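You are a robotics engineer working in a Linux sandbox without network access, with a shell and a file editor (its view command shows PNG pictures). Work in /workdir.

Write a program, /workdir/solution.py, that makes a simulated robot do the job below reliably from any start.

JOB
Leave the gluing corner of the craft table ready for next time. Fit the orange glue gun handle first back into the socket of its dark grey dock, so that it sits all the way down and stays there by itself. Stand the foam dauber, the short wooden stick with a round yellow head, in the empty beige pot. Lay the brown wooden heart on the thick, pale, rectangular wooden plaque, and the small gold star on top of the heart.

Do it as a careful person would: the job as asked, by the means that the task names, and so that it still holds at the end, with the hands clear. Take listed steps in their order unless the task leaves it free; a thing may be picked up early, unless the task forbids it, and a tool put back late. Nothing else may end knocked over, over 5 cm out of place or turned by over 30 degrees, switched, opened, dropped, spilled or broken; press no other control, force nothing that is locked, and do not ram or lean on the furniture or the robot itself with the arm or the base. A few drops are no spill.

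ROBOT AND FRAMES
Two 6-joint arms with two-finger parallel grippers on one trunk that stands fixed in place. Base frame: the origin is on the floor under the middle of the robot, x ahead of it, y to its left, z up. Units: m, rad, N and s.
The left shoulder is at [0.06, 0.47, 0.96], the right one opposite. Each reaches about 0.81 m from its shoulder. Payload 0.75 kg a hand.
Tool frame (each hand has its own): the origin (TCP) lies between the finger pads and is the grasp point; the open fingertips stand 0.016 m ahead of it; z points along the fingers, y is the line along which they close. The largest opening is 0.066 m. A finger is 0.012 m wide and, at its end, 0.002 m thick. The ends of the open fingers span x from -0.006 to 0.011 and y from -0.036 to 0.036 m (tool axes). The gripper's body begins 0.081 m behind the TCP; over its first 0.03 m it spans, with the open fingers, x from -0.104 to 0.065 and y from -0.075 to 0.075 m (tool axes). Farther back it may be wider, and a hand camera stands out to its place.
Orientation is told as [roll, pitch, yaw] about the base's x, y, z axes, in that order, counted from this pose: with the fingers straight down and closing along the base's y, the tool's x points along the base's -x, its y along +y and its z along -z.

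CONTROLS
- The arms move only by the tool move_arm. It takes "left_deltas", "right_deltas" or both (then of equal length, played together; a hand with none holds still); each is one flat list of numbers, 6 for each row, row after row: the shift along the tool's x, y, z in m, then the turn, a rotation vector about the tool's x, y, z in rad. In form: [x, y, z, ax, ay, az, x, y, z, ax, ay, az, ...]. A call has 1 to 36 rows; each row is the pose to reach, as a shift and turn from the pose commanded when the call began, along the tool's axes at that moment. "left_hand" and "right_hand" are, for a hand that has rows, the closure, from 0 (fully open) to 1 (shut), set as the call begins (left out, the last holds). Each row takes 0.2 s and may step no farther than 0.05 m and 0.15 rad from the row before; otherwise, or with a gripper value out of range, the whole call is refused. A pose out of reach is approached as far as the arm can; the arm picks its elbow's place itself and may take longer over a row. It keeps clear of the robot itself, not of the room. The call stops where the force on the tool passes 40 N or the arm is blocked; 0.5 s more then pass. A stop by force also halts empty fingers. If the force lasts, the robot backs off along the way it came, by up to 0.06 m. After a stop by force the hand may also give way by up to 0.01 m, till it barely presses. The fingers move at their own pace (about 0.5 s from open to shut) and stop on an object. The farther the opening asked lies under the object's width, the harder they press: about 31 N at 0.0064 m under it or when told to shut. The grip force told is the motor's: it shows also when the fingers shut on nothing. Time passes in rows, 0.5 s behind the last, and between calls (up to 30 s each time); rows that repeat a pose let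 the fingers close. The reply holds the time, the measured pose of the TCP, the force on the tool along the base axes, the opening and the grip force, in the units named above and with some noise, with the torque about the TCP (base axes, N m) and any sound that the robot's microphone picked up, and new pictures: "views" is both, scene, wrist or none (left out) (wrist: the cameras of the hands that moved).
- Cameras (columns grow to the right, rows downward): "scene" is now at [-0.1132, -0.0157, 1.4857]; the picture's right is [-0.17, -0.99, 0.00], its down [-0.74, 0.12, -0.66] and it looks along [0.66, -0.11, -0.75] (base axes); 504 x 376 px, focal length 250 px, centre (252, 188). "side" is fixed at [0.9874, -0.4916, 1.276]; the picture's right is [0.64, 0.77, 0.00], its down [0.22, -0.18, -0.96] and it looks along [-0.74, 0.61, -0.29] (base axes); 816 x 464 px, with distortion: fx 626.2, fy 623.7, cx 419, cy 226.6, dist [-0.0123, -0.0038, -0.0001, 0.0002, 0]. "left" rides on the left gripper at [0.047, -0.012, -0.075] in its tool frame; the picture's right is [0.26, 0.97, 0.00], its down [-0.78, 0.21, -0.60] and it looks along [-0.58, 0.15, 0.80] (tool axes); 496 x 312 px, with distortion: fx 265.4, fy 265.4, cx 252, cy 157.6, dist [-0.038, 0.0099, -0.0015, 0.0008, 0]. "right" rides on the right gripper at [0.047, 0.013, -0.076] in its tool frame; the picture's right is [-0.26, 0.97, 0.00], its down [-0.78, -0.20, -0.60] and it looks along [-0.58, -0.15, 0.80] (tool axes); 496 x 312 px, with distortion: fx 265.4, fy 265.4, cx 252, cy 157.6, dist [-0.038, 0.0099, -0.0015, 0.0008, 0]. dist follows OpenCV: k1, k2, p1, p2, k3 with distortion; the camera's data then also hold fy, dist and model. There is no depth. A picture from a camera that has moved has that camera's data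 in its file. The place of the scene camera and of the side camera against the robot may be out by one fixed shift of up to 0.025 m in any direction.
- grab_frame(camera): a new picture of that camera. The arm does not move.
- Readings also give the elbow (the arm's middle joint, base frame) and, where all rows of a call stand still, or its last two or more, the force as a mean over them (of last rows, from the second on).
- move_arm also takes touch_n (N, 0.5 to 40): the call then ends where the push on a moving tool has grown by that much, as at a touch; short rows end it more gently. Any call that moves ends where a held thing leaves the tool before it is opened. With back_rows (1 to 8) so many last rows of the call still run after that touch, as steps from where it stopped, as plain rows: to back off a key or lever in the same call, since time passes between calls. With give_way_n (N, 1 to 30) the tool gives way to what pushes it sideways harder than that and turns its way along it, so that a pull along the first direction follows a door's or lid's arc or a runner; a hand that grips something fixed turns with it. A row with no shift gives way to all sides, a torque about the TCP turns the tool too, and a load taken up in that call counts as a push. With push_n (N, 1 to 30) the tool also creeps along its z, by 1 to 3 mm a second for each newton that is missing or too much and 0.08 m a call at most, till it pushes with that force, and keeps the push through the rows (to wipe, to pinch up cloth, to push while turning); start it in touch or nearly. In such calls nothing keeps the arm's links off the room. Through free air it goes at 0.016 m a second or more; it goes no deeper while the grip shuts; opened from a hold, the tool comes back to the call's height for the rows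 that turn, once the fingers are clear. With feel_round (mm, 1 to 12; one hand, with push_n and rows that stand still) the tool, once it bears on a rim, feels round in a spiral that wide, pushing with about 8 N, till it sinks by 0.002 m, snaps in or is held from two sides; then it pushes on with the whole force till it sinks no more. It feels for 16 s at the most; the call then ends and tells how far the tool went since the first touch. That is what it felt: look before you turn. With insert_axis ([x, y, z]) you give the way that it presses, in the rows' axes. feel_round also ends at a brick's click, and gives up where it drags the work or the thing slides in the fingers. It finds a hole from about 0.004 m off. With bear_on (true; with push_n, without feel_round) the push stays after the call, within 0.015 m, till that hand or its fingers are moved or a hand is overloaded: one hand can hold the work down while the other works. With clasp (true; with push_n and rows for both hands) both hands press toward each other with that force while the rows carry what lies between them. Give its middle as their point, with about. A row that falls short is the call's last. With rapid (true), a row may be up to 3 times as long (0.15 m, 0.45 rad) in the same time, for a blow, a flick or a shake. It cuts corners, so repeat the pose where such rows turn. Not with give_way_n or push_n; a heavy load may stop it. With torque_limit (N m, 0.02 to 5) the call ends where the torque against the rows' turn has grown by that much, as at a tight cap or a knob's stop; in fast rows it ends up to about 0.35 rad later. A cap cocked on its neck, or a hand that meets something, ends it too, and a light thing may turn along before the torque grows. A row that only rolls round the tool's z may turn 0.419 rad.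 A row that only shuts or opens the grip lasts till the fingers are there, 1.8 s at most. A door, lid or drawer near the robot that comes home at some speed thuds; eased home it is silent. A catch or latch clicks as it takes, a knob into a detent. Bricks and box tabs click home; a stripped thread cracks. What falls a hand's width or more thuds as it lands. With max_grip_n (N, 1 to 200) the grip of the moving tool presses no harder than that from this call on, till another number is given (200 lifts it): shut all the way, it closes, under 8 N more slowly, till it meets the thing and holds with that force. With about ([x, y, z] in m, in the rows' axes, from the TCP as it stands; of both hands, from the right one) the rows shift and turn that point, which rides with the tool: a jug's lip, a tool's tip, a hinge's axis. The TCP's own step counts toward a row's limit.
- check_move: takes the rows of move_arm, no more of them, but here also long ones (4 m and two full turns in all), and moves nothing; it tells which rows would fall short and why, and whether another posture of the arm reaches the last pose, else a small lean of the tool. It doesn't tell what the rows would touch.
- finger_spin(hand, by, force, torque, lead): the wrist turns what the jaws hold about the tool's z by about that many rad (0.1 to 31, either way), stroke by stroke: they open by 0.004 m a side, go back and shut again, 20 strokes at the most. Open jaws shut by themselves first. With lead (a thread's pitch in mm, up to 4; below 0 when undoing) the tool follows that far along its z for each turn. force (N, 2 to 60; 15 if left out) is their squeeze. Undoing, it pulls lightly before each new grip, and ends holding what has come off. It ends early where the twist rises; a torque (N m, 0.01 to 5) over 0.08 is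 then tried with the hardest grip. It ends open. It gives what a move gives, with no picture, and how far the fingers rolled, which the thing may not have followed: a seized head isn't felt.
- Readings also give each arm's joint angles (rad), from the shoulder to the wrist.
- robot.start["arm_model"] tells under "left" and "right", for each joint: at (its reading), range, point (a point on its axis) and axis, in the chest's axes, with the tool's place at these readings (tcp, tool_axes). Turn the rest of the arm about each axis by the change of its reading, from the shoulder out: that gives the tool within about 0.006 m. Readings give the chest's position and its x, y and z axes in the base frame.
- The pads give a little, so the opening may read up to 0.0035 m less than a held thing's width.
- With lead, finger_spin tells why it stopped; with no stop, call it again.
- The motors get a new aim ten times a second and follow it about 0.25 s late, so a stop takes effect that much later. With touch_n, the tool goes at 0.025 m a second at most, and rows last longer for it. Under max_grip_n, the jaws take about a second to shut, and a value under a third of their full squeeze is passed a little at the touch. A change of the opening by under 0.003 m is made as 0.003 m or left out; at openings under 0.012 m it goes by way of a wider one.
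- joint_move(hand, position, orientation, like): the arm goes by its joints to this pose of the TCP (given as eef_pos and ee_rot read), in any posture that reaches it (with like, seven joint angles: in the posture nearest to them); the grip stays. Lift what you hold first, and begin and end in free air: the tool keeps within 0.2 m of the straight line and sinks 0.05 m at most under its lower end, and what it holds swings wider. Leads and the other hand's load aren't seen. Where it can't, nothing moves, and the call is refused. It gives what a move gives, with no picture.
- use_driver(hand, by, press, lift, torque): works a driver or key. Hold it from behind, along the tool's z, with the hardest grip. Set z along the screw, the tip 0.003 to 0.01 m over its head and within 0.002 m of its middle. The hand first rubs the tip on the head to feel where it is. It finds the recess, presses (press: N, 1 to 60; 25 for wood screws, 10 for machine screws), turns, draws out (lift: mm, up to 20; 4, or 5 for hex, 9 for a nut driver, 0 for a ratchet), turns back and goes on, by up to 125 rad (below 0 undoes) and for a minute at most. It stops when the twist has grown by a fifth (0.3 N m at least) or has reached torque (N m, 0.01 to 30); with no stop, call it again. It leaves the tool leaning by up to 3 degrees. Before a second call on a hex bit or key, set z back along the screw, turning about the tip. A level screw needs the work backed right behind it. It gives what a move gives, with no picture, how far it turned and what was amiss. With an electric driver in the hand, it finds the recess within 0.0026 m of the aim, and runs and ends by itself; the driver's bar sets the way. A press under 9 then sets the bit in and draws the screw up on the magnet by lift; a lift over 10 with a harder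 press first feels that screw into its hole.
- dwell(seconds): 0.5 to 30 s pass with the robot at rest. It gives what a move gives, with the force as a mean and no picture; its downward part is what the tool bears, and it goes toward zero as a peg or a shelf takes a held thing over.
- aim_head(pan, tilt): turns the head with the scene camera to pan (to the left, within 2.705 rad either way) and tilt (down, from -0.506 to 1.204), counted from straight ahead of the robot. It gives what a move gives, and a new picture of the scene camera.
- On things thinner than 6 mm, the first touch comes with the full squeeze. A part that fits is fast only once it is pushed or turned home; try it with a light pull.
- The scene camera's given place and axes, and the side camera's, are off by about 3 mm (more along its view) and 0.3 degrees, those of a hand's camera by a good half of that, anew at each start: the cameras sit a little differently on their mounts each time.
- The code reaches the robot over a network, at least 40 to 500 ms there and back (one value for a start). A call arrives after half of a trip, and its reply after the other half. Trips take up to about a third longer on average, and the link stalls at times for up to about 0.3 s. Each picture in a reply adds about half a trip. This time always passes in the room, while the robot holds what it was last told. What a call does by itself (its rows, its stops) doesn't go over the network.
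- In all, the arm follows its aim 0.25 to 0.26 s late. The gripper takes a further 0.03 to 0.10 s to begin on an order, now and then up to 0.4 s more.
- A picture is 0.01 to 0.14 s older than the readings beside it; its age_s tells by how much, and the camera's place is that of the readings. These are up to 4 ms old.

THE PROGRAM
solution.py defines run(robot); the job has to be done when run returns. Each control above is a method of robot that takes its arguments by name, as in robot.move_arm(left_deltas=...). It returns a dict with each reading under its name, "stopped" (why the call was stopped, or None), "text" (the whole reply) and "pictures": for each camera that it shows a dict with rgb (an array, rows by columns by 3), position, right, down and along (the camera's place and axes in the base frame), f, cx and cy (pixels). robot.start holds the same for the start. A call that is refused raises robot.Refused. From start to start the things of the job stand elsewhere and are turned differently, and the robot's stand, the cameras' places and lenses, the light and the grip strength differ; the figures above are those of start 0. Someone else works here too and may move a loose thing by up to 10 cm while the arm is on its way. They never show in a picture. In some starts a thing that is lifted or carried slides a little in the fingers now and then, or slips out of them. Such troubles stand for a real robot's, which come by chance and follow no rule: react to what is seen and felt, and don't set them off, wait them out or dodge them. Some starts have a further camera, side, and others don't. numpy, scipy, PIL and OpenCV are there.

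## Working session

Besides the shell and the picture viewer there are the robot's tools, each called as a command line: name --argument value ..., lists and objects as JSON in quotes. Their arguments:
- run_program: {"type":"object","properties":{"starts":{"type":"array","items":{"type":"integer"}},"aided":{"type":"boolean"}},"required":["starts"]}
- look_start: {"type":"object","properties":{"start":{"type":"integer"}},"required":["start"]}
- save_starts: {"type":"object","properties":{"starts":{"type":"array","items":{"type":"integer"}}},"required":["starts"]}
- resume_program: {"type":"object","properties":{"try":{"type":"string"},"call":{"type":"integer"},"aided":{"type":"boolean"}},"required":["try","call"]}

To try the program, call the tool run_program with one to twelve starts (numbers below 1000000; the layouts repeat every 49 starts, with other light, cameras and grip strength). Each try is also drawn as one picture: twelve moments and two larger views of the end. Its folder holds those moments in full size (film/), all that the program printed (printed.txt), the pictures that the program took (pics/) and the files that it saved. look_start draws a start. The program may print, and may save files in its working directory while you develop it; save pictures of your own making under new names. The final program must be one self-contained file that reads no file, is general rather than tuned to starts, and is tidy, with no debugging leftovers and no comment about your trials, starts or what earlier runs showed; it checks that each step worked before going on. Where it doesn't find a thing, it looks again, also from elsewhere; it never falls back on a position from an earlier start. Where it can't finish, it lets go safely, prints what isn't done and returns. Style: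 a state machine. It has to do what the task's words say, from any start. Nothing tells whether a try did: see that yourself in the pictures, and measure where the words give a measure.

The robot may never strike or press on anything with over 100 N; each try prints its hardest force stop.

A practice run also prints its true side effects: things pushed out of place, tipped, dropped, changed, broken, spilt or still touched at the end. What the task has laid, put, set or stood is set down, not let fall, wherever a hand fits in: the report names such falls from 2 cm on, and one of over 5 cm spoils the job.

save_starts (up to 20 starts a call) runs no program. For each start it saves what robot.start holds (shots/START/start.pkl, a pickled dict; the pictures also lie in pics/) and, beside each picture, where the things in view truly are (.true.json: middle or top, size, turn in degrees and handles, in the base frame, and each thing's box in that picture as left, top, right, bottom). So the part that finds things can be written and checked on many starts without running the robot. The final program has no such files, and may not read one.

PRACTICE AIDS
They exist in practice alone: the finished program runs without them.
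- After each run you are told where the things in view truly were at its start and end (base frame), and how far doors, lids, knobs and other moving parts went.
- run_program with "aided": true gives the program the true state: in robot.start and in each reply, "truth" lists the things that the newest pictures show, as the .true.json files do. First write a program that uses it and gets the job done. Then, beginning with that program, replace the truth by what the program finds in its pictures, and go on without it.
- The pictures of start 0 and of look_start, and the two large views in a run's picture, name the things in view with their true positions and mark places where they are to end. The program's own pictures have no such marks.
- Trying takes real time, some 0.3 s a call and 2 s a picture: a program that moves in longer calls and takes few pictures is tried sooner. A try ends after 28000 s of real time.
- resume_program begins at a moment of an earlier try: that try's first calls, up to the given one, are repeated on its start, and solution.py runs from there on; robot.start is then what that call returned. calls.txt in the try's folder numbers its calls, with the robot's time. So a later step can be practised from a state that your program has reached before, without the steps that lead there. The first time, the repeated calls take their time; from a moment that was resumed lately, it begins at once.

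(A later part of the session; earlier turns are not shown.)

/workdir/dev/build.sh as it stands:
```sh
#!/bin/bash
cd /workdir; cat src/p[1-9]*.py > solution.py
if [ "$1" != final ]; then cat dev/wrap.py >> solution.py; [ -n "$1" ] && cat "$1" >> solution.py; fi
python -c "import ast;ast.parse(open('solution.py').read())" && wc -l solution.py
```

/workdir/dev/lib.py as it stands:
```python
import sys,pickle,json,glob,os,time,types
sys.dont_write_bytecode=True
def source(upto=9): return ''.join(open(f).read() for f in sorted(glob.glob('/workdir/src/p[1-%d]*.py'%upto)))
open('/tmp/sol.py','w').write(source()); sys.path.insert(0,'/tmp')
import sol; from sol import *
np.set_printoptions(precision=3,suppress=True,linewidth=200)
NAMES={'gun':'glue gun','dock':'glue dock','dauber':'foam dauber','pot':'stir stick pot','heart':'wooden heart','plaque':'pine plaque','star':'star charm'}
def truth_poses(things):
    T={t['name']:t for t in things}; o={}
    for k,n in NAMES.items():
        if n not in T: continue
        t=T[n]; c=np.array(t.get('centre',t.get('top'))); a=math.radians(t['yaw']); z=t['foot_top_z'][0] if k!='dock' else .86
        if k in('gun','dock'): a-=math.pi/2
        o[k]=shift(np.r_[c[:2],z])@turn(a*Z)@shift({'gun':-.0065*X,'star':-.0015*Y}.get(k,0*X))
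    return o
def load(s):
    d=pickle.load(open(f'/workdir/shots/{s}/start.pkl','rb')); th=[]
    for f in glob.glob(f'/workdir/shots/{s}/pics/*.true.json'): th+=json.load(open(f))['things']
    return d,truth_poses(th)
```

```bash
cd /workdir; cat src/p7_job.py
```

```text
# ---------------------------------------------------------------------------------- the job

State = enum.Enum('State', 'SURVEY PLAN SEARCH PUSH REACH GRIP CARRY LOWER RELEASE RECOVER INSPECT FINISH')
MOST_TRANSITIONS, MOST_PICKS, MOST_SEARCHES, MOST_LOWERINGS, MOST_INSPECTIONS = 300, 14, 4, 4, 3


class Job:
    """The state machine. Each state is a method that returns the next one."""

    def __init__(self, robot):
        self.world = World(robot.start)
        self.driver = Driver(robot, self.world)
        self.step = self.leg = self.shove = self.seat = self.origin = self.width = None
        self.fallen, self.given_up, self.views, self.watched_from = set(), set(), {}, []
        self.shunned = {step.thing: [] for step in STEPS}
        self.count = Counter()

    def run(self, state=State.SURVEY):
        for _ in range(MOST_TRANSITIONS):
            if state is State.FINISH:
                break
            try:
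                state = getattr(self, state.name.lower())()
            except Setback as setback:
                print(f'{state.name}: {setback}')
                state = State.RECOVER
        self.finish()

    # Looking.

    def look(self, camera, wanted):
        """Takes a picture; returns the things that it bears out, and those that have moved or are gone.

        A flat thing shows too faintly to be called gone unless it is looked for.
        """
        world, before = self.world, self.world.things()
        view = self.views[camera] = self.driver.picture(camera)
        seen = world.see(view, wanted, self.fallen)
        changed = {name for name in world.known - seen - set(world.holder)
                   if (world.is_gone(view, name, 0.25) if name in wanted
                       else SHAPES[name].height > 0.03 and world.is_gone(view, name))}
        for name in seen - set(world.holder):
            if name not in before or norm(world.thing(name)[:3, 3] - before[name][:3, 3]) > 0.025:
                changed.add(name)
            elif camera != 'scene' and world.evidence(view, name).is_plain(name):
                world.confirmed.add(name)
        world.confirmed -= changed
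        return seen, changed

    def free_hands(self, target):
        """The empty hands, the nearer first."""
        return sorted(set(SIDES) - set(self.world.holder.values()), key=lambda side: norm(SHOULDER[side] - target))

    def aim_hand(self, side, target, distance, elevation, avoid=()):
        """Points a hand's camera at a point; returns whether it found a way to."""
        for tool in itertools.islice(viewpoints(self.world, side, target, distance, elevation, avoid), 3):
            goal = joint_angles(side, tool)
            if find_route(Clutter(self.world, side), self.world.joints(side), goal, OPEN):
                self.driver.travel(side, goal, **{f'{side}_hand': 0.0})
                return True
        return False

    def look_at(self, target, wanted, distance=0.27, avoid=()):
        """Looks at a point with whichever free hand can; returns what look does, and the direction of view."""
        for side in self.free_hands(target):
            if OTHER[side] not in self.world.holder.values():
                self.driver.park(OTHER[side])
            if self.aim_hand(side, target, distance, 55, avoid):
                return *self.look(side, wanted), unit(target - self.world.tool(side)[:3, 3])
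        return set(), set(), Z

    def watchers(self, target):
        """The cameras that watch a held thing: the other hand's, aimed from a new side, or the head's; and its own."""
        side = self.leg.side
        if not self.aim_hand(OTHER[side], target, 0.27 if self.step.rim else 0.23, 35, self.watched_from):
            return ['scene', side]
        self.watched_from.append(unit(target - self.world.tool(OTHER[side])[:3, 3]))
        return [OTHER[side], side]

    def has_slid(self):
        """Whether the fingers tell that their hold has changed since it was last seen."""
        return abs(self.world.opening[self.leg.side] - self.width) > 0.001

    def watch(self, cameras, wanted):
        """Looks at the held thing with these cameras; returns whether they bear out how it is held."""
        world, name = self.world, self.step.thing
        world.may_slide(name, 2.0 if self.has_slid() else 0.6)
        self.width = world.opening[self.leg.side]
        for camera in cameras:
            self.look(camera, wanted)
        return world.check_hold([self.views[camera] for camera in cameras], name)

    def confirm(self, name):
        """Checks a thing from close by, from up to three directions; forgets it if it isn't there."""
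        world, tried, misses = self.world, [], 0
        while name in world.known - world.confirmed and len(tried) < 3 and misses < 2:
            target = apply(world.thing(name), SHAPES[name].middle)
            seen, changed, direction = self.look_at(target, {name}, 0.19 + SHAPES[name].extent, tried)
            tried.append(direction)
            misses += name in changed - seen
        if name not in world.confirmed:
            world.known.discard(name)
        return name in world.confirmed

    def missing(self):
        """The things whose places aren't sure, and that are still worth seeking."""
        needed = {'dock', *(name for step in self.open_steps()[:1] for name in (step.thing, step.support))}
        return [name for name in SHAPES if not self.world.is_sure(name)
                and self.count['searches', name] < (MOST_SEARCHES if name in needed else 1)]

    def overview(self):
        """Looks with the head, the free hands out of its way."""
        for side in self.free_hands(Z):
            self.driver.park(side)
        return self.look('scene', set(SHAPES) - set(self.world.holder))

    # Judging.

    def is_done(self, step):
        world = self.world
        if not {step.thing, step.support} <= world.known or step.thing in world.holder:
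            return False
        on_support = inv(world.thing(step.support)) @ world.thing(step.thing)
        off = on_support[:3, 3] - step.seat
        return (norm(off[:2]) < step.play and abs(off[2]) < 0.005 and on_support[2, 2] > math.cos(12 * DEG)
                and (step.thing != 'gun' or on_support[0, 0] > 0.9))

    def open_steps(self):
        return [step for step in STEPS if not self.is_done(step) and step.thing not in self.given_up]

    def goal(self):
        """Where the held thing is to end, by the latest that is known of its support."""
        return self.seat if self.leg.relay else self.world.thing(self.step.support) @ self.seat

    def backed_off_freely(self, side, tool, opening, most):
        """The tool pose backed off as far as the arm and the things around allow, up to the most."""
        clutter = Clutter(self.world, side)
        for distance in np.arange(most, 0.03, -0.015):
            pose = backed_off(tool, distance)
            if np.isfinite(strain(side, pose, 0.03)) and clutter.gap_at(pose, opening) > 0.012:
                return pose
        return backed_off(tool, 0.04)

    # The states.

    def survey(self):
        for side in SIDES:
            self.driver.park(side)
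        self.driver.call('aim_head', pan=0.0, tilt=0.85)
        self.overview()
        for side in SIDES:
            target = np.r_[np.mean(WORK_AREA, 0), TABLE] + 0.15 * SHOULDER[side] * Y - 0.04 * X
            if self.aim_hand(side, target, 0.34, 60):
                self.look(side, set(SHAPES))
            self.driver.park(side)
        return State.PLAN

    def plan(self):
        if self.missing():
            return State.SEARCH
        if not self.open_steps():
            return State.INSPECT
        step = self.step = self.open_steps()[0]
        self.count['picks', step.thing] += 1
        if ({step.thing, step.support} <= self.world.known and step.support not in self.given_up
                and self.count['picks', step.thing] <= MOST_PICKS):
            planner = CarryPlanner(self.world, step)
            askew = SHAPES[step.thing].is_flat and self.world.thing(step.thing)[2, 2] < math.cos(8 * DEG)
            self.shove = planner.plan_push() if askew else None
            self.leg = None if self.shove else planner.plan(self.shunned[step.thing])
            if self.leg:
                return State.REACH
            self.shove = self.shove or planner.plan_push()
            if self.shove:
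                return State.PUSH
        self.given_up.add(step.thing)
        return State.PLAN

    def search(self):
        """Finds a missing thing: where it was last, with the head, then all over the table's corner."""
        world, name = self.world, self.missing()[0]
        last = world.thing(name)[:3, 3] if name in world.base else np.r_[np.mean(WORK_AREA, 0), TABLE]
        if not self.confirm(name):
            self.count['searches', name] += 1
            self.overview()
            places = sorted(world.table_points(0.13, 0.0), key=lambda place: norm(place - last))
            for target in [last, *places[:10]]:
                if self.confirm(name):
                    break
                self.look_at(target, {name}, avoid=[-Z] * (self.count['searches', name] % 2 == 0))
                self.fallen |= {name} & set(GRASPS)
        if self.confirm(name):
            self.count['searches', name] = 0
        return State.CARRY if world.holder else State.PLAN

    def push(self):
        """Shifts a thing that leans on another, or that can't be grasped where it is."""
        world, name, (side, start, stroke) = self.world, self.step.thing, self.shove
        planned = world.thing(name)
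        tool = planned @ start
        self.driver.park(OTHER[side])
        far = self.backed_off_freely(side, tool, OPEN, 0.12)
        self.driver.travel(side, joint_angles(side, far), **{f'{side}_hand': 0.0})
        self.look(side, {name})
        self.driver.set_fingers(side, 0.0)
        self.driver.arrive(side, backed_off(tool, 0.035), GENTLE, 0.004, 0.005)
        _, changed = self.look(side, {name})
        moved = difference(world.thing(name), planned)[:3]
        if not changed and norm(moved) < 0.01:
            tool = shift(moved) @ tool
            self.driver.arrive(side, tool, SLOW, 0.003, 0.0015)
            self.driver.slide(side, shift(stroke) @ tool, SLOW, learn=False)
            world.put(name, shift(PUSH * unit(stroke)) @ world.thing(name), TUMBLED)
            world.confirmed.discard(name)
            self.fallen.add(name)
        self.driver.slide(side, self.backed_off_freely(side, world.tool(side), 0.0, 0.1), GENTLE)
        return State.PLAN

    def reach(self):
        """Brings the open fingers round the thing by stages, and draws back if it has been moved meanwhile."""
        world, name, (side, grasp, _) = self.world, self.step.thing, self.leg
        planned, entry = world.thing(name), entry_pose(name, IDENTITY, grasp)
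        self.driver.park(OTHER[side])
        far = self.backed_off_freely(side, planned @ entry, OPEN, 0.15)
        self.driver.travel(side, joint_angles(side, far), **{f'{side}_hand': 0.0})
        stages = [(backed_off(planned @ entry, 0.065), GENTLE, 0.008, 0.005),
                  (backed_off(planned @ entry, 0.028), GENTLE, 0.003, 0.005),
                  (backed_off(planned @ entry, 0.009), SLOW, 0.002, 0.005)]
        stages += [(planned @ entry, SLOW, 0.003, 0.0022)] * (name == 'heart')
        for stage, (pose, *care) in enumerate(stages):
            seen, changed = self.look(side, {name})
            moved = difference(world.thing(name), planned)
            lost = stage > 1 and name not in seen
            if changed or lost or norm(moved[:3]) > 0.012 or norm(moved[3:]) > 12 * DEG:
                if lost:
                    world.confirmed.discard(name)
                    self.shunned[name].append((side, grasp))
                self.driver.slide(side, far, GENTLE)
                return State.PLAN
            self.driver.arrive(side, world.thing(name) @ inv(planned) @ pose, *care,
                               **{f'{side}_hand': float(1 - GRASPS[name].opening / OPEN)})
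        target = world.thing(name) @ grasp
        if name == 'star':
            self.driver.slide(side, shift(-0.001 * Z) @ target, SLOW, learn=False)
        elif norm(self.driver.arrive(side, target, SLOW, 0.003, 0.0022)) > 0.006:
            raise Setback(f'the fingers are held up on their way round the {name}')
        return State.GRIP

    def grip(self):
        world, name, (side, grasp, _) = self.world, self.step.thing, self.leg
        grasps, self.origin = GRASPS[name], world.thing(name)
        self.driver.set_fingers(side, 0.0, grasps.force)
        if name == 'star' and 0.001 < world.opening[side] < 0.007:
            self.topple(side)
        if not grasps.widths[0] < world.opening[side] < grasps.widths[1]:
            self.shunned[name].append((side, grasp))
            self.fallen.add(name)
            raise Setback(f'the fingers have shut to {world.opening[side]:.3f} m, which does not fit the {name}')
        in_hand = inv(world.tool(side)) @ self.origin
        world.hold(name, side, shift(-(in_hand @ grasp)[1, 3] * Y) @ in_hand)
        self.fallen.discard(name)
        self.count['lowerings'], self.watched_from, self.width = 0, [], world.opening[side]
        self.lift()
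        return State.CARRY

    def topple(self, side):
        """Tips over a flat thing that stands on its edge between the fingers."""
        self.driver.set_fingers(side, 0.016)
        self.driver.slide(side, shift(0.014 * Z) @ self.world.tool(side), SLOW)
        self.driver.slide(side, self.world.tool(side) @ shift(0.016 * Y), SLOW)

    def lift(self):
        """Raises the held thing straight up, clear of its support's rim if it is near that."""
        world, side, step = self.world, self.leg.side, self.step
        thing, support = world.thing(step.thing), world.thing(step.support)
        near = norm(thing[:2, 3] - support[:2, 3]) < 0.035
        top = support[2, 3] + step.seat[2] + step.rim + HOVER if near else TABLE + 0.04
        rise = max(top - apply(thing, SHAPES[step.thing].solids.corners)[:, 2].min(), 0.005)
        self.driver.slide(side, shift(rise * Z) @ world.tool(side), 0.6 * GENTLE)

    def carry(self):
        """Takes the held thing to just over its place."""
        world, step, side = self.world, self.step, self.leg.side
        if self.missing():
            return State.SEARCH
        self.count['lowerings'] += 1
        if self.count['lowerings'] > 3 * MOST_LOWERINGS:
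            return State.FINISH
        if SHAPES[step.thing].is_flat:
            self.watch([side], {step.thing})
        elif self.has_slid():
            self.watch(self.watchers(apply(world.thing(step.thing), SHAPES[step.thing].middle)), {step.thing})
            self.lift()
        self.driver.park(OTHER[side])
        planner = CarryPlanner(world, step)
        grasp = inv(world.in_hand(step.thing))
        goal = planner.end_of(self.leg, grasp)
        if goal is None or step.support not in world.known or self.count['lowerings'] > MOST_LOWERINGS:
            self.shunned[step.thing].append(self.leg[:2])
            goal = planner.best_stop(side, grasp, self.origin)
            self.leg = self.leg._replace(stop=goal)
        self.seat = goal if self.leg.relay else inv(planner.support) @ goal
        rise = 0.04 if self.leg.relay else step.rim + HOVER
        self.driver.travel(side, joint_angles(side, shift(rise * Z) @ goal @ grasp))
        return State.LOWER

    def lower(self):
        """Sets the held thing down by stages, watched by its own hand and by the other, or else by the head."""
        world, step, side = self.world, self.step, self.leg.side
        name, planned, rim = step.thing, self.goal(), 0.0 if self.leg.relay else step.rim
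        wanted = {name} if self.leg.relay else {name, step.support}
        cameras = self.watchers(apply(planned, min(SHAPES[name].height, 0.08) / 2 * Z) + rim * Z)
        tolerance = 0.006 if self.leg.relay else 0.002 if name == 'gun' else 0.003
        for height, leeway in ((0.016, 2), (0.008, 1), (0.003, 1 if rim else 1.5)):
            if not self.watch(cameras, wanted) and self.count['lowerings'] < 3:
                raise Setback(f'the pictures do not show how the {name} is held')
            if wanted.intersection(self.missing()) or norm(self.goal()[:3, 3] - planned[:3, 3]) > 0.015:
                self.lift()
                return State.CARRY
            self.hold_over(rim + height, leeway * tolerance)
        if rim:
            self.driver.slide(side, self.tool_over(rim - 0.012), SLOW, learn=False)
            if world.thing(name)[2, 3] > self.goal()[2, 3] + rim - 0.005:
                raise Setback(f'the {name} has caught on the rim')
        if rim > 0.03:
            self.hold_over(0.012, 0.003, 0.6 * GENTLE)
        for depth in (0.002, 0.005):
            self.driver.slide(side, self.tool_over(-depth), SLOW, learn=False)
            if world.thing(name)[2, 3] < self.goal()[2, 3] + 0.0015:
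                break
        if world.thing(name)[2, 3] > self.goal()[2, 3] + 0.007:
            raise Setback(f'the {name} does not go all the way down')
        return State.RELEASE

    def tool_over(self, height):
        """The tool's pose that has the held thing at this height over its goal."""
        return shift(height * Z) @ self.goal() @ inv(self.world.in_hand(self.step.thing))

    def hold_over(self, height, tolerance, pace=SLOW):
        origin = self.world.in_hand(self.step.thing)[:3, 3]
        self.driver.arrive(self.leg.side, self.tool_over(height), pace, tolerance, 0.004, origin)

    def release(self):
        """Opens the fingers, draws back and looks at the result."""
        world, name, side = self.world, self.step.thing, self.leg.side
        held, goal, opening = world.thing(name), self.goal(), GRASPS[name].release
        yaw = difference(held, goal)[5]
        world.put(name, nudge(goal, np.r_[held[:2, 3] - goal[:2, 3], 0, 0, 0, yaw]), SET_DOWN)
        world.confirmed.discard(name)
        if goal[2, 2] < 0.9:
            self.fallen.add(name)
        self.driver.set_fingers(side, opening)
        tool = entry_pose(name, world.thing(name), world.tool(side))
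        if name == 'heart':
            self.driver.slide(side, shift(0.002 * Z) @ tool, SLOW)
        self.driver.slide(side, backed_off(tool, 0.035), 0.6 * GENTLE)
        self.driver.slide(side, self.backed_off_freely(side, tool, OPEN, 0.13), GENTLE, **{f'{side}_hand': 0.0})
        if norm(world.q[OTHER[side]] - PARKED) > 0.2:
            self.look(OTHER[side], {name})
        self.look(side, {name})
        self.confirm(name)
        return State.PLAN

    def recover(self):
        """Gets the working hand free again: with its thing, if it still has it."""
        world = self.world
        self.count['recoveries'] += 1
        if self.count['recoveries'] > 30:
            return State.FINISH
        for name, side in list(world.holder.items()):
            if world.opening[side] < GRASPS[name].widths[0]:
                world.put(name, shift(np.r_[world.thing(name)[:2, 3], TABLE]), NEWLY_FOUND)
                world.known.discard(name)
                self.fallen.add(name)
            else:
                self.lift()
                return State.CARRY
        for side in SIDES:
            self.draw_back(side)
        world.confirmed -= {self.step.thing} if self.step else set()
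        return State.PLAN if world.overview else State.SURVEY

    def put_back(self, name, side):
        """Sets a held thing down on the table again."""
        world = self.world
        goal = CarryPlanner(world, self.step).best_stop(side, inv(world.in_hand(name)), self.origin)
        tool = goal @ inv(world.in_hand(name))
        self.lift()
        self.driver.park(OTHER[side])
        self.driver.travel(side, joint_angles(side, shift(0.04 * Z) @ tool))
        self.driver.arrive(side, tool, SLOW, 0.005, 0.003)
        world.put(name, goal, SET_DOWN)

    def draw_back(self, side):
        """Opens an empty hand and takes it up from among the things."""
        tool = self.world.tool(side)
        if tool[2, 3] < TABLE + 0.2:
            self.driver.set_fingers(side, GRASPS[self.step.thing].release if self.step else OPEN)
            self.driver.slide(side, self.backed_off_freely(side, tool, OPEN, 0.1), 0.6 * GENTLE)

    def inspect(self):
        """With the hands clear, checks that what was done still holds."""
        self.count['inspections'] += 1
        self.overview()
        again = (self.open_steps() or self.missing()) and self.count['inspections'] < MOST_INSPECTIONS
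        return State.PLAN if again else State.FINISH

    def finish(self):
        """Leaves the hands empty and clear, and says what isn't done."""
        for side in SIDES:
            try:
                for name in [name for name, holder in self.world.holder.items() if holder == side]:
                    self.put_back(name, side)
                self.draw_back(side)
                self.driver.park(side)
            except Setback as setback:
                print(f'FINISH: {setback}')
        undone = [step.words for step in STEPS if not self.is_done(step)]
        print('Not done: ' + '; '.join(undone) + '.' if undone else 'The gluing corner is ready.')


def run(robot):
    Job(robot).run()
```

```bash
cd /workdir; cat dev/wrap.py; cat dev/fake.py; cat dev/ed.py; cat dev/lg.sh
```

```text
# ======================= development wrapper (not part of the final program) =======================
import faulthandler, pickle, time, sys, builtins, traceback
faulthandler.dump_traceback_later(2000, exit=True)
np.set_printoptions(precision=1, suppress=True, linewidth=220)
_LOG = open('log.txt', 'w', buffering=1); _EV = []; _N = [0]; _T0 = time.time(); _JOB = []
def _log(*a): builtins.print(*a, file=_LOG)
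def print(*a): _log('PRINT', *a); builtins.print(*a)
_call = Driver.call
def _c(self, control, **k):
    _N[0] += 1
    if _N[0] > 900 or time.time() - _T0 > 1700: raise SystemExit('too many calls')
    r = _call(self, control, **k); _EV.append(('call', _N[0], control, k, {a: b for a, b in r.items() if a != 'pictures'}))
    if r.get('pictures'): _EV.append(('pic', _N[0], r['pictures']))
    if r.get('stopped'): _log('  STOPPED', r['stopped'])
    return r
Driver.call = _c
_follow = Driver.follow
def _f(self, side, path, pace, **o):
    q0 = self.world.q[side].copy()
    try: _follow(self, side, path, pace, **o)
    finally:
        r = [e for e in _EV if e[0] == 'call'][-1][4]; q = self.world.q[side]; d = difference(tool_pose(side, q), tool_pose(side, path[-1]))
        _EV.append(('follow', _N[0], side, q0, np.array(path), q.copy(), self.aim[side].copy(), self.lag[side].heading.copy()))
        _log('  %3d t%.0f %s to' % (_N[0], r['time'], side[0]), self.world.tool(side)[:3, 3] * 1000, 'err', d[:3] * 1000, '%.1fdeg' % (norm(d[3:]) / DEG), 'F', np.round(r[side + '_contact_force']).astype(int), 'w %.1f' % (r[side + '_grip_width'] * 1000))
Driver.follow = _f
_sf = Driver.set_fingers
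def _s(self, side, opening, force=200):
    try: _sf(self, side, opening, force)
    finally:
        r = [e for e in _EV if e[0] == 'call'][-1][4]; _log('  %3d fingers %s -> %.1f force %s' % (_N[0], side, r[side + '_grip_width'] * 1000, r[side + '_finger_force']), *(truth({'gun': 'glue gun', 'dauber': 'foam', 'heart': 'heart', 'star': 'star'}[_JOB[0].step.thing]) if _JOB[0].step else []))
Driver.set_fingers = _s
_see = World.see
def _w(self, view, wanted, fallen=()):
    def snap(): return {a: copy.deepcopy(b) for a, b in vars(self).items() if a != 'overview'}
    before = snap(); old = {n: self.thing(n) for n in self.known}; t = time.time(); seen = _see(self, view, wanted, fallen)
    _EV.append(('see', _N[0], view.camera, set(wanted), set(fallen), before, snap(), set(seen))); o = ''
    for n in SHAPES:
        if n not in self.known: continue
        e = self.evidence(view, n)
        if e.share > .1 or n in wanted:
            d = difference(self.thing(n), old[n]) if n in old else None
            o += ' |%s%s %d %d %d%s' % (n[:3].upper() if n in wanted else n[:3], '' if n in seen else '?', *(np.array(e) * 99), ' new %s' % (self.thing(n)[:3, 3] * 1000) if d is None else ' d%.1f,%.1f' % (norm(d[:3]) * 1000, norm(d[3:]) / DEG))
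    _log('  %3d SEE %s %.1fs%s' % (_N[0], view.camera, time.time() - t, o))
    return seen
World.see = _w
_ch = World.check_hold
def _h(self, views, name):
    t = time.time(); a, T = self.borne_out(views, name), self.thing(name); r = _ch(self, views, name); d = difference(self.thing(name), T)
    _log('  %3d HOLD %.2f -> %.2f d%.1f,%.1f %.1fs' % (_N[0], a, self.borne_out(views, name), norm(d[:3]) * 1000, norm(d[3:]) / DEG, time.time() - t))
    _EV.append(('hold', _N[0], {a: copy.deepcopy(b) for a, b in vars(self).items() if a != 'overview'})); return r
World.check_hold = _h
def _snap(job):
    return pickle.dumps(({a: b for a, b in vars(job.world).items() if a != 'overview'}, (job.driver.aim, {s: vars(l) for s, l in job.driver.lag.items()}),
            {a: (tuple(b) if a in ('leg', 'shove') and b else STEPS.index(b) if a == 'step' and b else b) for a, b in vars(job).items() if a not in ('world', 'driver', 'views')}))
def _events(name):
    import glob
    return pickle.load(open(glob.glob('/workdir/runs/%s*/ev.pkl' % name)[0], 'rb'))
def _restore(robot, name, n):
    ev = _events(name); job = Job(type('R', (), {'start': ev[0][2]})); job.driver.robot = robot; state = None
    st = [e for e in ev if e[0] == 'state' and e[1] == n]
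    if st:
        w, d, j = pickle.loads(st[0][3]); state = State[st[0][2]]; vars(job.world).update(w); job.driver.aim = d[0]; [vars(job.driver.lag[s]).update(d[1][s]) for s in SIDES]; vars(job).update(j)
        job.leg = job.leg and Leg(*job.leg); job.shove = job.shove and Push(*job.shove); job.step = None if job.step is None else STEPS[job.step]
    else:
        vars(job.world).update([e for e in ev if e[0] == 'see' and e[1] <= n][-1][6]); job.world.read(robot.start)
        for e in ev:
            if e[0] == 'follow' and e[1] <= n: job.driver.aim[e[2]], job.driver.lag[e[2]].heading = e[6], e[7]; job.driver.lag[e[2]].learn(e[5] - e[6], e[4][-1] - e[3], e[5] - e[3])
    v = [View('scene', e[2]['scene']) for e in ev if e[0] == 'pic' and 'scene' in e[2] and e[1] <= n]
    if v: job.world.overview = v[0]; job.world.prepare(v[0])
    _EV.append(ev[0]); _EV.extend(e for e in ev if e[0] == 'pic' and 'scene' in e[2] and e[1] <= n); _N[0] = n
    return job, state
def truth(word):
    r = [e for e in _EV if e[0] == 'call'][-1][4]
    return [(t['centre'], t['yaw'], t.get('tilt')) for t in r.get('truth', []) if word in t['name'] and 'centre' in t and 'yaw' in t and 'dock' not in t['name']][:1]
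for _st in State:
    def _mk(fn, nm):
        def g(self):
            _log('%s (%.0fs) %s' % (nm, time.time() - _T0, self.step.thing if self.step else ''))
            _EV.append(('state', _N[0], nm, _snap(self)))
            r = fn(self)
            if nm == 'PLAN' and r is State.REACH:
                T = self.world.thing(self.step.thing) @ self.leg.grasp
                _log('  leg', self.step.thing, self.leg.side, 'relay to %s z-axis %s' % (self.leg.stop[:3, 3] * 1000, self.leg.stop[:3, 2]) if self.leg.relay else '', 'tilt %.0f' % (math.acos(-T[2, 2]) / DEG), 'at', self.leg.grasp[:3, 3] * 1000, 'roll %.0f' % (math.asin(T[2, 1]) / DEG), 'q', joint_angles(self.leg.side, T).round(2).tolist())
            if nm == 'PLAN' and r is State.PUSH: _log('  push', self.shove.side, (self.world.thing(self.step.thing) @ self.shove.start)[:3, 2:].T * 1000, self.shove.stroke * 1000)
            return r
        return g
    setattr(Job, _st.name.lower(), _mk(getattr(Job, _st.name.lower()), _st.name))
def run(robot):
    state = None
    if RESUME: job, state = _restore(robot, *RESUME)
    else: job = Job(robot); _EV.append(('start', 0, robot.start))
    _JOB.append(job)
    try:
        if ONLY: ONLY(job)
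        else: job.run(*[state] * bool(state))
    except BaseException:
        _log(traceback.format_exc()); raise
    finally:
        for n in job.world.base:
            T = job.world.thing(n); _log('END', n, T[:3, 3] * 1000, 'yaw %.0f tilt %.1f' % (math.atan2(T[1, 0], T[0, 0]) / DEG, math.acos(min(T[2, 2], 1)) / DEG))
        pickle.dump(_EV, open('ev.pkl', 'wb')); builtins.print('calls', _N[0], 'real %.0fs' % (time.time() - _T0))
ONLY = RESUME = None
# kinematic dry run with perfect sight
import sys,os; sys.path.insert(0,'/workdir/dev')
from lib import load,np,pickle,time
os.makedirs('/tmp/fake',exist_ok=True); os.chdir('/tmp/fake'); sys.path.insert(0,'/workdir')
import solution as S
from solution import *
class Robot:
    class Refused(Exception): pass
    def __init__(s,n):
        s.start,s.W=load(n); s.st={k:v for k,v in s.start.items() if k!='pictures'}; s.T={h:read_pose(s.st,h) for h in SIDES}; s.held={}; s.st['text']=''; s.rows=0
    def aim_head(s,**k): return dict(s.st)
    def grab_frame(s,camera):
        p=dict(s.start['pictures'][camera])
        if camera!='scene':
            C=s.T[camera]@J.world.mount[camera]; p.update(position=C[:3,3],right=C[:3,0],down=C[:3,1],along=C[:3,2])
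        return dict(s.st,pictures={camera:p})
    def move_arm(s,**k):
        for h in SIDES:
            if h+'_deltas' not in k: continue
            d=np.reshape(k[h+'_deltas'],(-1,6)); assert len(d)<=36; e=np.diff(np.vstack([np.zeros(6),d]),axis=0); s.rows+=len(d)
            assert norm(e[:,:3],axis=1).max()<.05 and norm(e[:,3:],axis=1).max()<.15,e
            s.st['time']+=.2*len(d)+.5
            s.T[h]=s.T[h]@nudge(IDENTITY,d[-1]); T=s.T[h]
            s.st[h+'_eef_pos']=T[:3,3]; s.st[h+'_ee_rot']=Rotation.from_matrix((T@FINGERS_DOWN)[:3,:3]).as_euler('xyz')
            if h in s.held: s.W[s.held[h][0]]=T@s.held[h][1]
            if h+'_hand' in k:
                w=OPEN*(1-k[h+'_hand']); s.held.pop(h,None)
                if w==0: n=J.step.thing; w=np.mean(GRASPS[n].widths); s.held[h]=(n,inv(T)@s.W[n])
                s.st[h+'_grip_width']=w
            if 'views' in k: return s.grab_frame('scene' if k['views']=='scene' else h)
        return dict(s.st)
def see(self,view,wanted,fallen=()):
    self.prepare(view); seen=set()
    for n in SHAPES:
        if n not in self.known and view.camera=='scene': self.put(n,R.W[n],NEWLY_FOUND)
    for n in self.known:
        if self.outline(view,n)[2]>.15: seen.add(n)
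    if view.camera=='scene': self.overview=view
    return seen
S._see=see; S.Lag.at=lambda s,h:0*h
def bare(s,name):
    G=grid(*WORK_AREA,.025)+TABLE*Z; L=apply(inv(s.thing('dock')),G)
    return list(G[(L[:,1]<.25)&(L[:,1]>-.1)&(L[:,0]<.29)&(L[:,0]>-.03)])
World.bare_spots=bare
World.evidence=lambda s,v,n: Evidence(s.outline(v,n)[2],.9,.9)
for n in map(int,sys.argv[1:]):
    R=Robot(n); J=Job(R); S._JOB[:]=[J]; S._N[0]=0; t=time.time(); S._log('=====',n); J.run(); print(n,'calls',S._N[0],'pics',sum(e[0]=='pic' for e in S._EV),'robot %.0fs cpu %.0fs'%(R.st['time'],time.time()-t)); S._EV.clear()
def ed(part,*pairs):
    import glob
    p=glob.glob('/workdir/src/p%d*.py'%part)[0] if isinstance(part,int) else part; s=open(p).read()
    for a,b in zip(pairs[::2],pairs[1::2]):
        assert s.count(a)==1,(p,s.count(a),a[:70]); s=s.replace(a,b)
    open(p,'w').write(s)
def cut(part,start,end,new):
    import glob
    p=glob.glob('/workdir/src/p%d*.py'%part)[0] if isinstance(part,int) else part; s=open(p).read()
    assert s.count(start)==1,(s.count(start),start); i=s.index(start); j=s.index(end,i+1) if end else len(s)
    open(p,'w').write(s[:i]+new+s[j:])
#!/bin/bash
# lg.sh RUN from to [keep-regex]
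awk -v a=$2 -v b=$3 '{n=$1+0; if (n>0) cur=n; if (cur>=a && cur<=b) print}' /workdir/runs/$1*/log.txt | python -c "
import sys,re
keep='${4:-^$}'
for l in sys.stdin:
    l=re.sub(r' \|([a-z]{3})(\??)[^|\n]*?(?= \||$)',lambda m:m.group(0) if re.search(keep,m.group(1)) else '',l.rstrip())
    print(re.sub(r' +',' ',l)[:200])"
```

```bash
cd /workdir; dev/build.sh; timeout 500 python dev/fake.py 2 3 2>&1 | tail -20; cat dev/plan5.py; ls runs | tail -5
```

```text
2285 solution.py
The gluing corner is ready.
2 calls 188 pics 73 robot 340s cpu 21s
The gluing corner is ready.
3 calls 134 pics 51 robot 231s cpu 10s
# legs for the things as they stand at the starts
from plan1 import *
k=int(sys.argv[1]); step=STEPS[k]
for s in eval(sys.argv[2]):
    d,W=load(s)
    if len(W)<7: continue
    for st in STEPS[:k]: W[st.thing]=W[st.support]@shift(st.seat)
    o='%2d %s:'%(s,(W[step.thing][:2,3]*100).round())
    for i in range(4):
        t=time.time(); P=CarryPlanner(mk(d,W),step); leg=P.plan()
        if leg is None: o+=' x'; break
        T=W[step.thing]@leg.grasp; c=apply(leg.grasp,PAD); end=P.end_of(leg,leg.grasp) if 0 else None
        o+=' | %s x%3.0f z%3.0f tilt%3.0f roll%3.0f q3 %.2f'%(leg.side[0],c[0]*1000,c[2]*1000,math.acos(-T[2,2])/DEG,math.asin(T[2,1])/DEG,joint_angles(leg.side,T)[2])
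        if leg.stop is None: break
        W[step.thing]=leg.stop; o+=' -> %s'%(leg.stop[:2,3]*100).round()
    print(o,flush=True)
020_start23
020_start24
020_start25
020_start26
020_start9
```

```bash
cd /workdir/dev; export PYTHONPATH=.:$PYTHONPATH; (timeout 560 python plan5.py 0 "range(0,20)" > /tmp/a.txt 2>&1 & timeout 560 python plan5.py 0 "range(20,40)" > /tmp/b.txt 2>&1; wait); cat /tmp/a.txt /tmp/b.txt
```

```text
 0 [ 57. -11.]: | r x 21 z117 tilt 46 roll-24 q3 1.15 -> [ 42. -10.] | l x 18 z118 tilt 63 roll 24 q3 1.22
 1 [57. -6.]: | r x -9 z117 tilt 46 roll-24 q3 1.08 -> [44. -5.] | l x 19 z117 tilt 46 roll-24 q3 1.27
 2 [57. -6.]: | r x -9 z117 tilt 46 roll-24 q3 1.08 -> [47. -0.] | l x 19 z117 tilt 46 roll-24 q3 1.24
 3 [ 50. -23.]: | r x-31 z117 tilt 51 roll-48 q3 1.13
 4 [57. -1.]: | r x-18 z118 tilt 63 roll-24 q3 1.06 -> [44. -0.] | l x 19 z117 tilt 41 roll-12 q3 1.39
 5 [57. -6.]: | r x -9 z117 tilt 46 roll-24 q3 1.08 -> [47. -5.] | l x 18 z117 tilt 51 roll-12 q3 1.28
 6 [57. -6.]: | r x -9 z117 tilt 46 roll-24 q3 1.08 -> [47. -3.] | l x 19 z117 tilt 46 roll-24 q3 1.14
 7 [57. -6.]: | r x -9 z117 tilt 46 roll-24 q3 1.08 -> [44. -5.] | l x 19 z117 tilt 46 roll-24 q3 1.27
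 8 [ 57. -11.]: | r x  1 z117 tilt 46 roll-24 q3 1.22 -> [ 44. -10.] | l x 28 z118 tilt 70 roll -0 q3 1.33
 9 [57. -6.]: | r x -9 z117 tilt 46 roll-24 q3 1.08 -> [49. -3.] | l x 18 z117 tilt 51 roll-12 q3 1.09
10 [57. -6.]: | r x -9 z117 tilt 46 roll-24 q3 1.08 -> [44. -3.] | l x 19 z117 tilt 46 roll-24 q3 1.26
11 [57. -6.]: | r x -9 z117 tilt 46 roll-24 q3 1.08 -> [44. -3.] | l x 19 z117 tilt 46 roll-24 q3 1.26
12 [ 50. -23.]: | r x-31 z117 tilt 51 roll-48 q3 1.13
13 [ 50. -23.]: | r x-31 z117 tilt 51 roll-48 q3 1.13
14 [57. -6.]: | r x -9 z117 tilt 46 roll-24 q3 1.08 -> [44. -5.] | l x 19 z117 tilt 46 roll-24 q3 1.27
15 [57. -6.]: | r x -9 z117 tilt 46 roll-24 q3 1.08 -> [44. -5.] | l x 19 z117 tilt 46 roll-24 q3 1.27
16 [57. -6.]: | r x -8 z117 tilt 54 roll-24 q3 1.15 -> [44.  7.] | l x 19 z117 tilt 46 roll-24 q3 1.41
17 [57. -1.]: | l x 38 z117 tilt 54 roll 24 q3 1.01
18 [57.  4.]: | l x  8 z117 tilt 54 roll 24 q3 1.08
19 [57. -6.]: | r x -9 z117 tilt 46 roll-24 q3 1.08 -> [44. -3.] | l x 19 z117 tilt 46 roll-24 q3 1.26
20 [ 57. -11.]: | r x 21 z117 tilt 46 roll-24 q3 1.15 -> [ 44. -10.] | l x 28 z118 tilt 70 roll  0 q3 1.34
21 [57. -6.]: | r x -9 z117 tilt 46 roll-24 q3 1.08 -> [44. -5.] | l x 19 z117 tilt 46 roll-24 q3 1.27
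22 [62. -6.]: | r x-29 z117 tilt 52 roll-36 q3 1.05 -> [54. -0.] | l x 28 z118 tilt 61 roll-12 q3 1.15
23 [57. -6.]: | r x -9 z117 tilt 46 roll-24 q3 1.08 -> [47. -3.] | l x 19 z117 tilt 46 roll-24 q3 1.14
24 [57. -6.]: | r x -9 z117 tilt 46 roll-24 q3 1.08 -> [44. -5.] | l x 19 z117 tilt 46 roll-24 q3 1.27
25 [57. -1.]: | r x-18 z118 tilt 63 roll-24 q3 1.06 -> [44. -0.] | l x 19 z117 tilt 41 roll-12 q3 1.39
26 [ 62. -11.]: | r x 31 z117 tilt 52 roll 36 q3 1.02 -> [ 47. -13.] | l x 28 z118 tilt 74 roll-36 q3 1.08
27 [57. -1.]: | l x 38 z117 tilt 54 roll 24 q3 1.01
28 [ 57. -11.]: | r x  1 z117 tilt 46 roll-24 q3 1.22 -> [ 44. -10.] | l x 28 z118 tilt 70 roll -0 q3 1.33
29 [57. -1.]: | l x 38 z117 tilt 54 roll 24 q3 1.01
30 [ 57. -11.]: | r x 21 z117 tilt 38 roll-24 q3 1.05 -> [ 44. -10.] | l x 28 z117 tilt 54 roll 24 q3 1.14
31 [57. -6.]: | r x -9 z117 tilt 46 roll-24 q3 1.08 -> [47. -5.] | l x 18 z117 tilt 51 roll-12 q3 1.28
32 [57. -6.]: | r x -9 z117 tilt 46 roll-24 q3 1.08 -> [44.  5.] | l x 19 z117 tilt 46 roll-24 q3 1.34
33 [57. -1.]: | l x 38 z117 tilt 54 roll 24 q3 1.01
34 [57. -6.]: | r x -9 z117 tilt 46 roll-24 q3 1.08 -> [44. -5.] | l x 19 z117 tilt 46 roll-24 q3 1.27
35 [ 62. -11.]: | r x-29 z117 tilt 41 roll-36 q3 1.08 -> [ 47. -10.] | l x 38 z118 tilt 72 roll 24 q3 1.20
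36 [ 50. -23.]: | r x-31 z117 tilt 51 roll-48 q3 1.13
37 [57. -6.]: | r x -9 z117 tilt 46 roll-24 q3 1.08 -> [44. -3.] | l x 19 z117 tilt 46 roll-24 q3 1.38
38 [62. -6.]: | r x-29 z117 tilt 52 roll-36 q3 1.05 -> [49. -5.] | l x 28 z117 tilt 54 roll-24 q3 1.19
39 [57. -6.]: | r x -9 z117 tilt 46 roll-24 q3 1.08 -> [44. -0.] | l x 19 z117 tilt 46 roll-24 q3 1.36
```

```bash
cd /workdir; sed -i 's/dump_traceback_later(2000/dump_traceback_later(3400/; s/_N\[0\] > 900 or time.time() - _T0 > 1700/_N[0] > 1500 or time.time() - _T0 > 3000/' dev/wrap.py; dev/build.sh; cp -r src /tmp/src_021
```

```text
2285 solution.py
```

run_program --starts '[9,11,22,26]' --aided true

```text
start 9: the program ran to its end; ended at 451 s after 184 calls; force stops 0; side effects: none; picture: runs/021_start9/film.png
truly, at the start (base frame, m): glue gun middle [0.57, -0.054, 0.928], turned 180.0 degrees; glue dock top [0.62, 0.1, 0.876], turned -90.0 degrees; foam dauber middle [0.442, 0.032, 0.91], turned 107.0 degrees; stir stick pot middle [0.364, 0.178, 0.9], turned -32.0 degrees; wooden heart middle [0.354, -0.013, 0.865], turned 99.0 degrees; pine plaque middle [0.395, -0.153, 0.867], turned 7.0 degrees; star charm middle [0.515, -0.143, 0.862], turned 5.0 degrees; gold foil seal middle [0.36, 0.27, 0.874], turned 180.0 degrees; gold foil seal middle [0.42, 0.27, 0.874], turned 180.0 degrees; foil seal rack middle [0.42, 0.27, 0.867], turned 180.0 degrees; gold foil seal middle [0.48, 0.27, 0.874], turned 180.0 degrees; glue gun trigger middle [0.57, -0.028, 0.938], turned to -0.0 degrees (shut 0.0, open 15.0); glue gun dock power switch middle [0.56, 0.141, 0.879], slid to 0.0 (shut 0.0, open 0.012); glue gun dock middle [0.58, 0.1, 0.881], turned -90.0 degrees;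 seal embosser lever middle [0.39, 0.515, 0.993], turned to -0.0 degrees (shut 0.0, open 55.0)
truly, at the end (base frame, m): glue gun middle [0.614, 0.102, 0.944], turned -89.0 degrees; glue dock top [0.62, 0.1, 0.876], turned -90.0 degrees; foam dauber middle [0.366, 0.178, 0.914], turned 86.0 degrees; stir stick pot middle [0.364, 0.178, 0.9], turned -32.0 degrees; wooden heart middle [0.398, -0.157, 0.879], turned 86.0 degrees; pine plaque middle [0.399, -0.155, 0.867], turned 6.0 degrees; star charm middle [0.399, -0.158, 0.886], turned -5.0 degrees; seal embosser lever middle [0.39, 0.515, 0.993], turned to -0.0 degrees (shut 0.0, open 55.0); seal embosser middle [0.39, 0.47, 0.888], turned 0.0 degrees; gold foil seal middle [0.36, 0.27, 0.874], turned 180.0 degrees; gold foil seal middle [0.42, 0.27, 0.874], turned 180.0 degrees; foil seal rack middle [0.42, 0.27, 0.867], turned 180.0 degrees; gold foil seal middle [0.48, 0.27, 0.874], turned 180.0 degrees
truly, parts that move: glue gun trigger turns from 0 (shut) to 15 (open) degrees: -0 at the start, -0 to -0 on the way, -0 at the end; glue gun dock power switch slides from 0 (shut) to 12 (open) mm: 0 at the start, 0 to 0 on the way, 0 at the end; seal embosser lever turns from 0 (shut) to 55 (open) degrees: -0 at the start, -0 to -0 on the way, -0 at the end; roller embosser crank turns from 0 (shut) to 360 (open) degrees: 0 at the start, 0 to 0 on the way, 0 at the end
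GRIP: the right arm was stopped: stopped in row 6 (right hand): the held thing left the tool; the commanded pose is now the measured one
The gluing corner is ready.
calls 184 real 637s

start 11: the program ran to its end; ended at 426 s after 181 calls; force stops 0; side effects: none; picture: runs/021_start11/film.png
truly, at the start (base frame, m): glue gun middle [0.57, -0.053, 0.928], turned -180.0 degrees; glue dock top [0.62, 0.1, 0.876], turned -90.0 degrees; foam dauber middle [0.35, 0.096, 0.91], turned -156.0 degrees; stir stick pot middle [0.389, 0.179, 0.9], turned -25.0 degrees; wooden heart middle [0.5, -0.06, 0.865], turned -87.0 degrees; pine plaque middle [0.38, -0.145, 0.867], turned 78.0 degrees; star charm middle [0.585, -0.182, 0.862], turned -31.0 degrees; gold foil seal middle [0.36, 0.27, 0.874], turned -180.0 degrees; gold foil seal middle [0.42, 0.27, 0.874], turned -180.0 degrees; foil seal rack middle [0.42, 0.27, 0.867], turned -180.0 degrees; glue gun trigger middle [0.57, -0.027, 0.938], turned to -0.0 degrees (shut 0.0, open 15.0); gold foil seal middle [0.48, 0.27, 0.874], turned -180.0 degrees; glue gun dock power switch middle [0.56, 0.141, 0.879], slid to 0.0 (shut 0.0, open 0.012); glue gun dock middle [0.58, 0.1, 0.881], turned -90.0 degrees
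truly, at the end (base frame, m): glue gun middle [0.615, 0.1, 0.944], turned -90.0 degrees; glue dock top [0.62, 0.1, 0.876], turned -90.0 degrees; foam dauber middle [0.388, 0.179, 0.914], turned -162.0 degrees; stir stick pot middle [0.389, 0.179, 0.9], turned -25.0 degrees; wooden heart middle [0.385, -0.146, 0.879], turned -81.0 degrees; pine plaque middle [0.38, -0.145, 0.867], turned 78.0 degrees; star charm middle [0.387, -0.144, 0.886], turned -2.0 degrees; seal embosser lever middle [0.39, 0.515, 0.993], turned to -0.0 degrees (shut 0.0, open 55.0); seal embosser middle [0.39, 0.47, 0.888], turned 0.0 degrees; gold foil seal middle [0.36, 0.27, 0.874], turned -180.0 degrees; gold foil seal middle [0.42, 0.27, 0.874], turned -180.0 degrees; foil seal rack middle [0.42, 0.27, 0.867], turned -180.0 degrees; gold foil seal middle [0.48, 0.27, 0.874], turned -180.0 degrees
truly, parts that move: glue gun trigger turns from 0 (shut) to 15 (open) degrees: -0 at the start, -0 to -0 on the way, -0 at the end; glue gun dock power switch slides from 0 (shut) to 12 (open) mm: 0 at the start, 0 to 0 on the way, 0 at the end; seal embosser lever turns from 0 (shut) to 55 (open) degrees: -0 at the start, -0 to -0 on the way, -0 at the end; roller embosser crank turns from 0 (shut) to 360 (open) degrees: 0 at the start, 0 to 0 on the way, 0 at the end
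GRIP: the right arm was stopped: stopped in row 11 (right hand): the held thing left the tool; the commanded pose is now the measured one
The gluing corner is ready.
calls 181 real 618s

start 22: the program ran to its end; ended at 364 s after 167 calls; force stops 0; side effects: none; picture: runs/021_start22/film.png
truly, at the start (base frame, m): glue gun middle [0.62, -0.053, 0.928], turned -180.0 degrees; glue dock top [0.67, 0.1, 0.876], turned -90.0 degrees; foam dauber middle [0.478, 0.058, 0.91], turned -65.0 degrees; stir stick pot middle [0.39, 0.176, 0.9], turned 25.0 degrees; wooden heart middle [0.393, 0.014, 0.865], turned 78.0 degrees; pine plaque middle [0.459, -0.128, 0.867], turned -108.0 degrees; star charm middle [0.595, -0.181, 0.862], turned -153.0 degrees; gold foil seal middle [0.41, 0.27, 0.874], turned -180.0 degrees; gold foil seal middle [0.47, 0.27, 0.874], turned -180.0 degrees; foil seal rack middle [0.47, 0.27, 0.867], turned -180.0 degrees; glue gun trigger middle [0.62, -0.027, 0.938], turned to -0.0 degrees (shut 0.0, open 15.0); gold foil seal middle [0.53, 0.27, 0.874], turned -180.0 degrees; glue gun dock power switch middle [0.61, 0.141, 0.879], slid to 0.0 (shut 0.0, open 0.012)
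truly, at the end (base frame, m): glue gun middle [0.663, 0.1, 0.944], turned -91.0 degrees; glue dock top [0.67, 0.1, 0.876], turned -90.0 degrees; foam dauber middle [0.39, 0.177, 0.914], turned -89.0 degrees; stir stick pot middle [0.39, 0.176, 0.9], turned 25.0 degrees; wooden heart middle [0.467, -0.129, 0.879], turned 62.0 degrees; pine plaque middle [0.46, -0.128, 0.867], turned -108.0 degrees; star charm middle [0.462, -0.13, 0.886], turned -143.0 degrees; seal embosser lever middle [0.44, 0.515, 0.993], turned to -0.0 degrees (shut 0.0, open 55.0); seal embosser middle [0.44, 0.47, 0.888], turned 0.0 degrees; gold foil seal middle [0.41, 0.27, 0.874], turned -180.0 degrees; gold foil seal middle [0.47, 0.27, 0.874], turned -180.0 degrees; foil seal rack middle [0.47, 0.27, 0.867], turned -180.0 degrees; gold foil seal middle [0.53, 0.27, 0.874], turned -180.0 degrees
truly, parts that move: glue gun trigger turns from 0 (shut) to 15 (open) degrees: -0 at the start, -0 to -0 on the way, -0 at the end; glue gun dock power switch slides from 0 (shut) to 12 (open) mm: 0 at the start, 0 to 0 on the way, 0 at the end; seal embosser lever turns from 0 (shut) to 55 (open) degrees: -0 at the start, -0 to -0 on the way, -0 at the end; roller embosser crank turns from 0 (shut) to 360 (open) degrees: 0 at the start, 0 to 0 on the way, 0 at the end
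The gluing corner is ready.
calls 167 real 517s

start 26: the program ran to its end; ended at 677 s after 274 calls; force stops 0; side effects: none; picture: runs/021_start26/film.png
truly, at the start (base frame, m): glue gun middle [0.62, -0.104, 0.928], turned 180.0 degrees; glue dock top [0.67, 0.05, 0.876], turned -90.0 degrees; foam dauber middle [0.487, 0.027, 0.91], turned -99.0 degrees; stir stick pot middle [0.435, 0.121, 0.9], turned -180.0 degrees; wooden heart middle [0.452, -0.054, 0.865], turned -77.0 degrees; pine plaque middle [0.498, -0.21, 0.867], turned -7.0 degrees; star charm middle [0.619, -0.236, 0.862], turned -161.0 degrees; gold foil seal middle [0.41, 0.22, 0.874], turned 180.0 degrees; gold foil seal middle [0.47, 0.22, 0.874], turned 180.0 degrees; foil seal rack middle [0.47, 0.22, 0.867], turned 180.0 degrees; gold foil seal middle [0.53, 0.22, 0.874], turned 180.0 degrees; glue gun dock power switch middle [0.61, 0.091, 0.879], slid to 0.0 (shut 0.0, open 0.012); seal embosser lever middle [0.44, 0.465, 0.993], turned to -0.0 degrees (shut 0.0, open 55.0); glue gun trigger middle [0.62, -0.078, 0.938], turned to -0.0 degrees (shut 0.0, open 15.0); seal embosser middle [0.44, 0.42, 0.888], turned 0.0 degrees; glue gun dock middle [0.63, 0.05, 0.881], turned -90.0 degrees
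truly, at the end (base frame, m): glue gun middle [0.664, 0.051, 0.944], turned -92.0 degrees; glue dock top [0.67, 0.05, 0.876], turned -90.0 degrees; foam dauber middle [0.433, 0.121, 0.914], turned -107.0 degrees; stir stick pot middle [0.435, 0.121, 0.9], turned -180.0 degrees; wooden heart middle [0.498, -0.207, 0.879], turned -97.0 degrees; pine plaque middle [0.498, -0.21, 0.867], turned -7.0 degrees; star charm middle [0.5, -0.208, 0.886], turned -171.0 degrees; seal embosser lever middle [0.44, 0.465, 0.993], turned to -0.0 degrees (shut 0.0, open 55.0); seal embosser middle [0.44, 0.42, 0.888], turned 0.0 degrees; gold foil seal middle [0.41, 0.22, 0.874], turned 180.0 degrees; gold foil seal middle [0.47, 0.22, 0.874], turned 180.0 degrees
truly, parts that move: glue gun dock power switch slides from 0 (shut) to 12 (open) mm: 0 at the start, 0 to 0 on the way, 0 at the end; seal embosser lever turns from 0 (shut) to 55 (open) degrees: -0 at the start, -0 to -0 on the way, -0 at the end; glue gun trigger turns from 0 (shut) to 15 (open) degrees: -0 at the start, -0 to -0 on the way, -0 at the end; roller embosser crank turns from 0 (shut) to 360 (open) degrees: 0 at the start, 0 to 0 on the way, 0 at the end
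LOWER: the gun has caught on the rim
The gluing corner is ready.
calls 274 real 1016s
```

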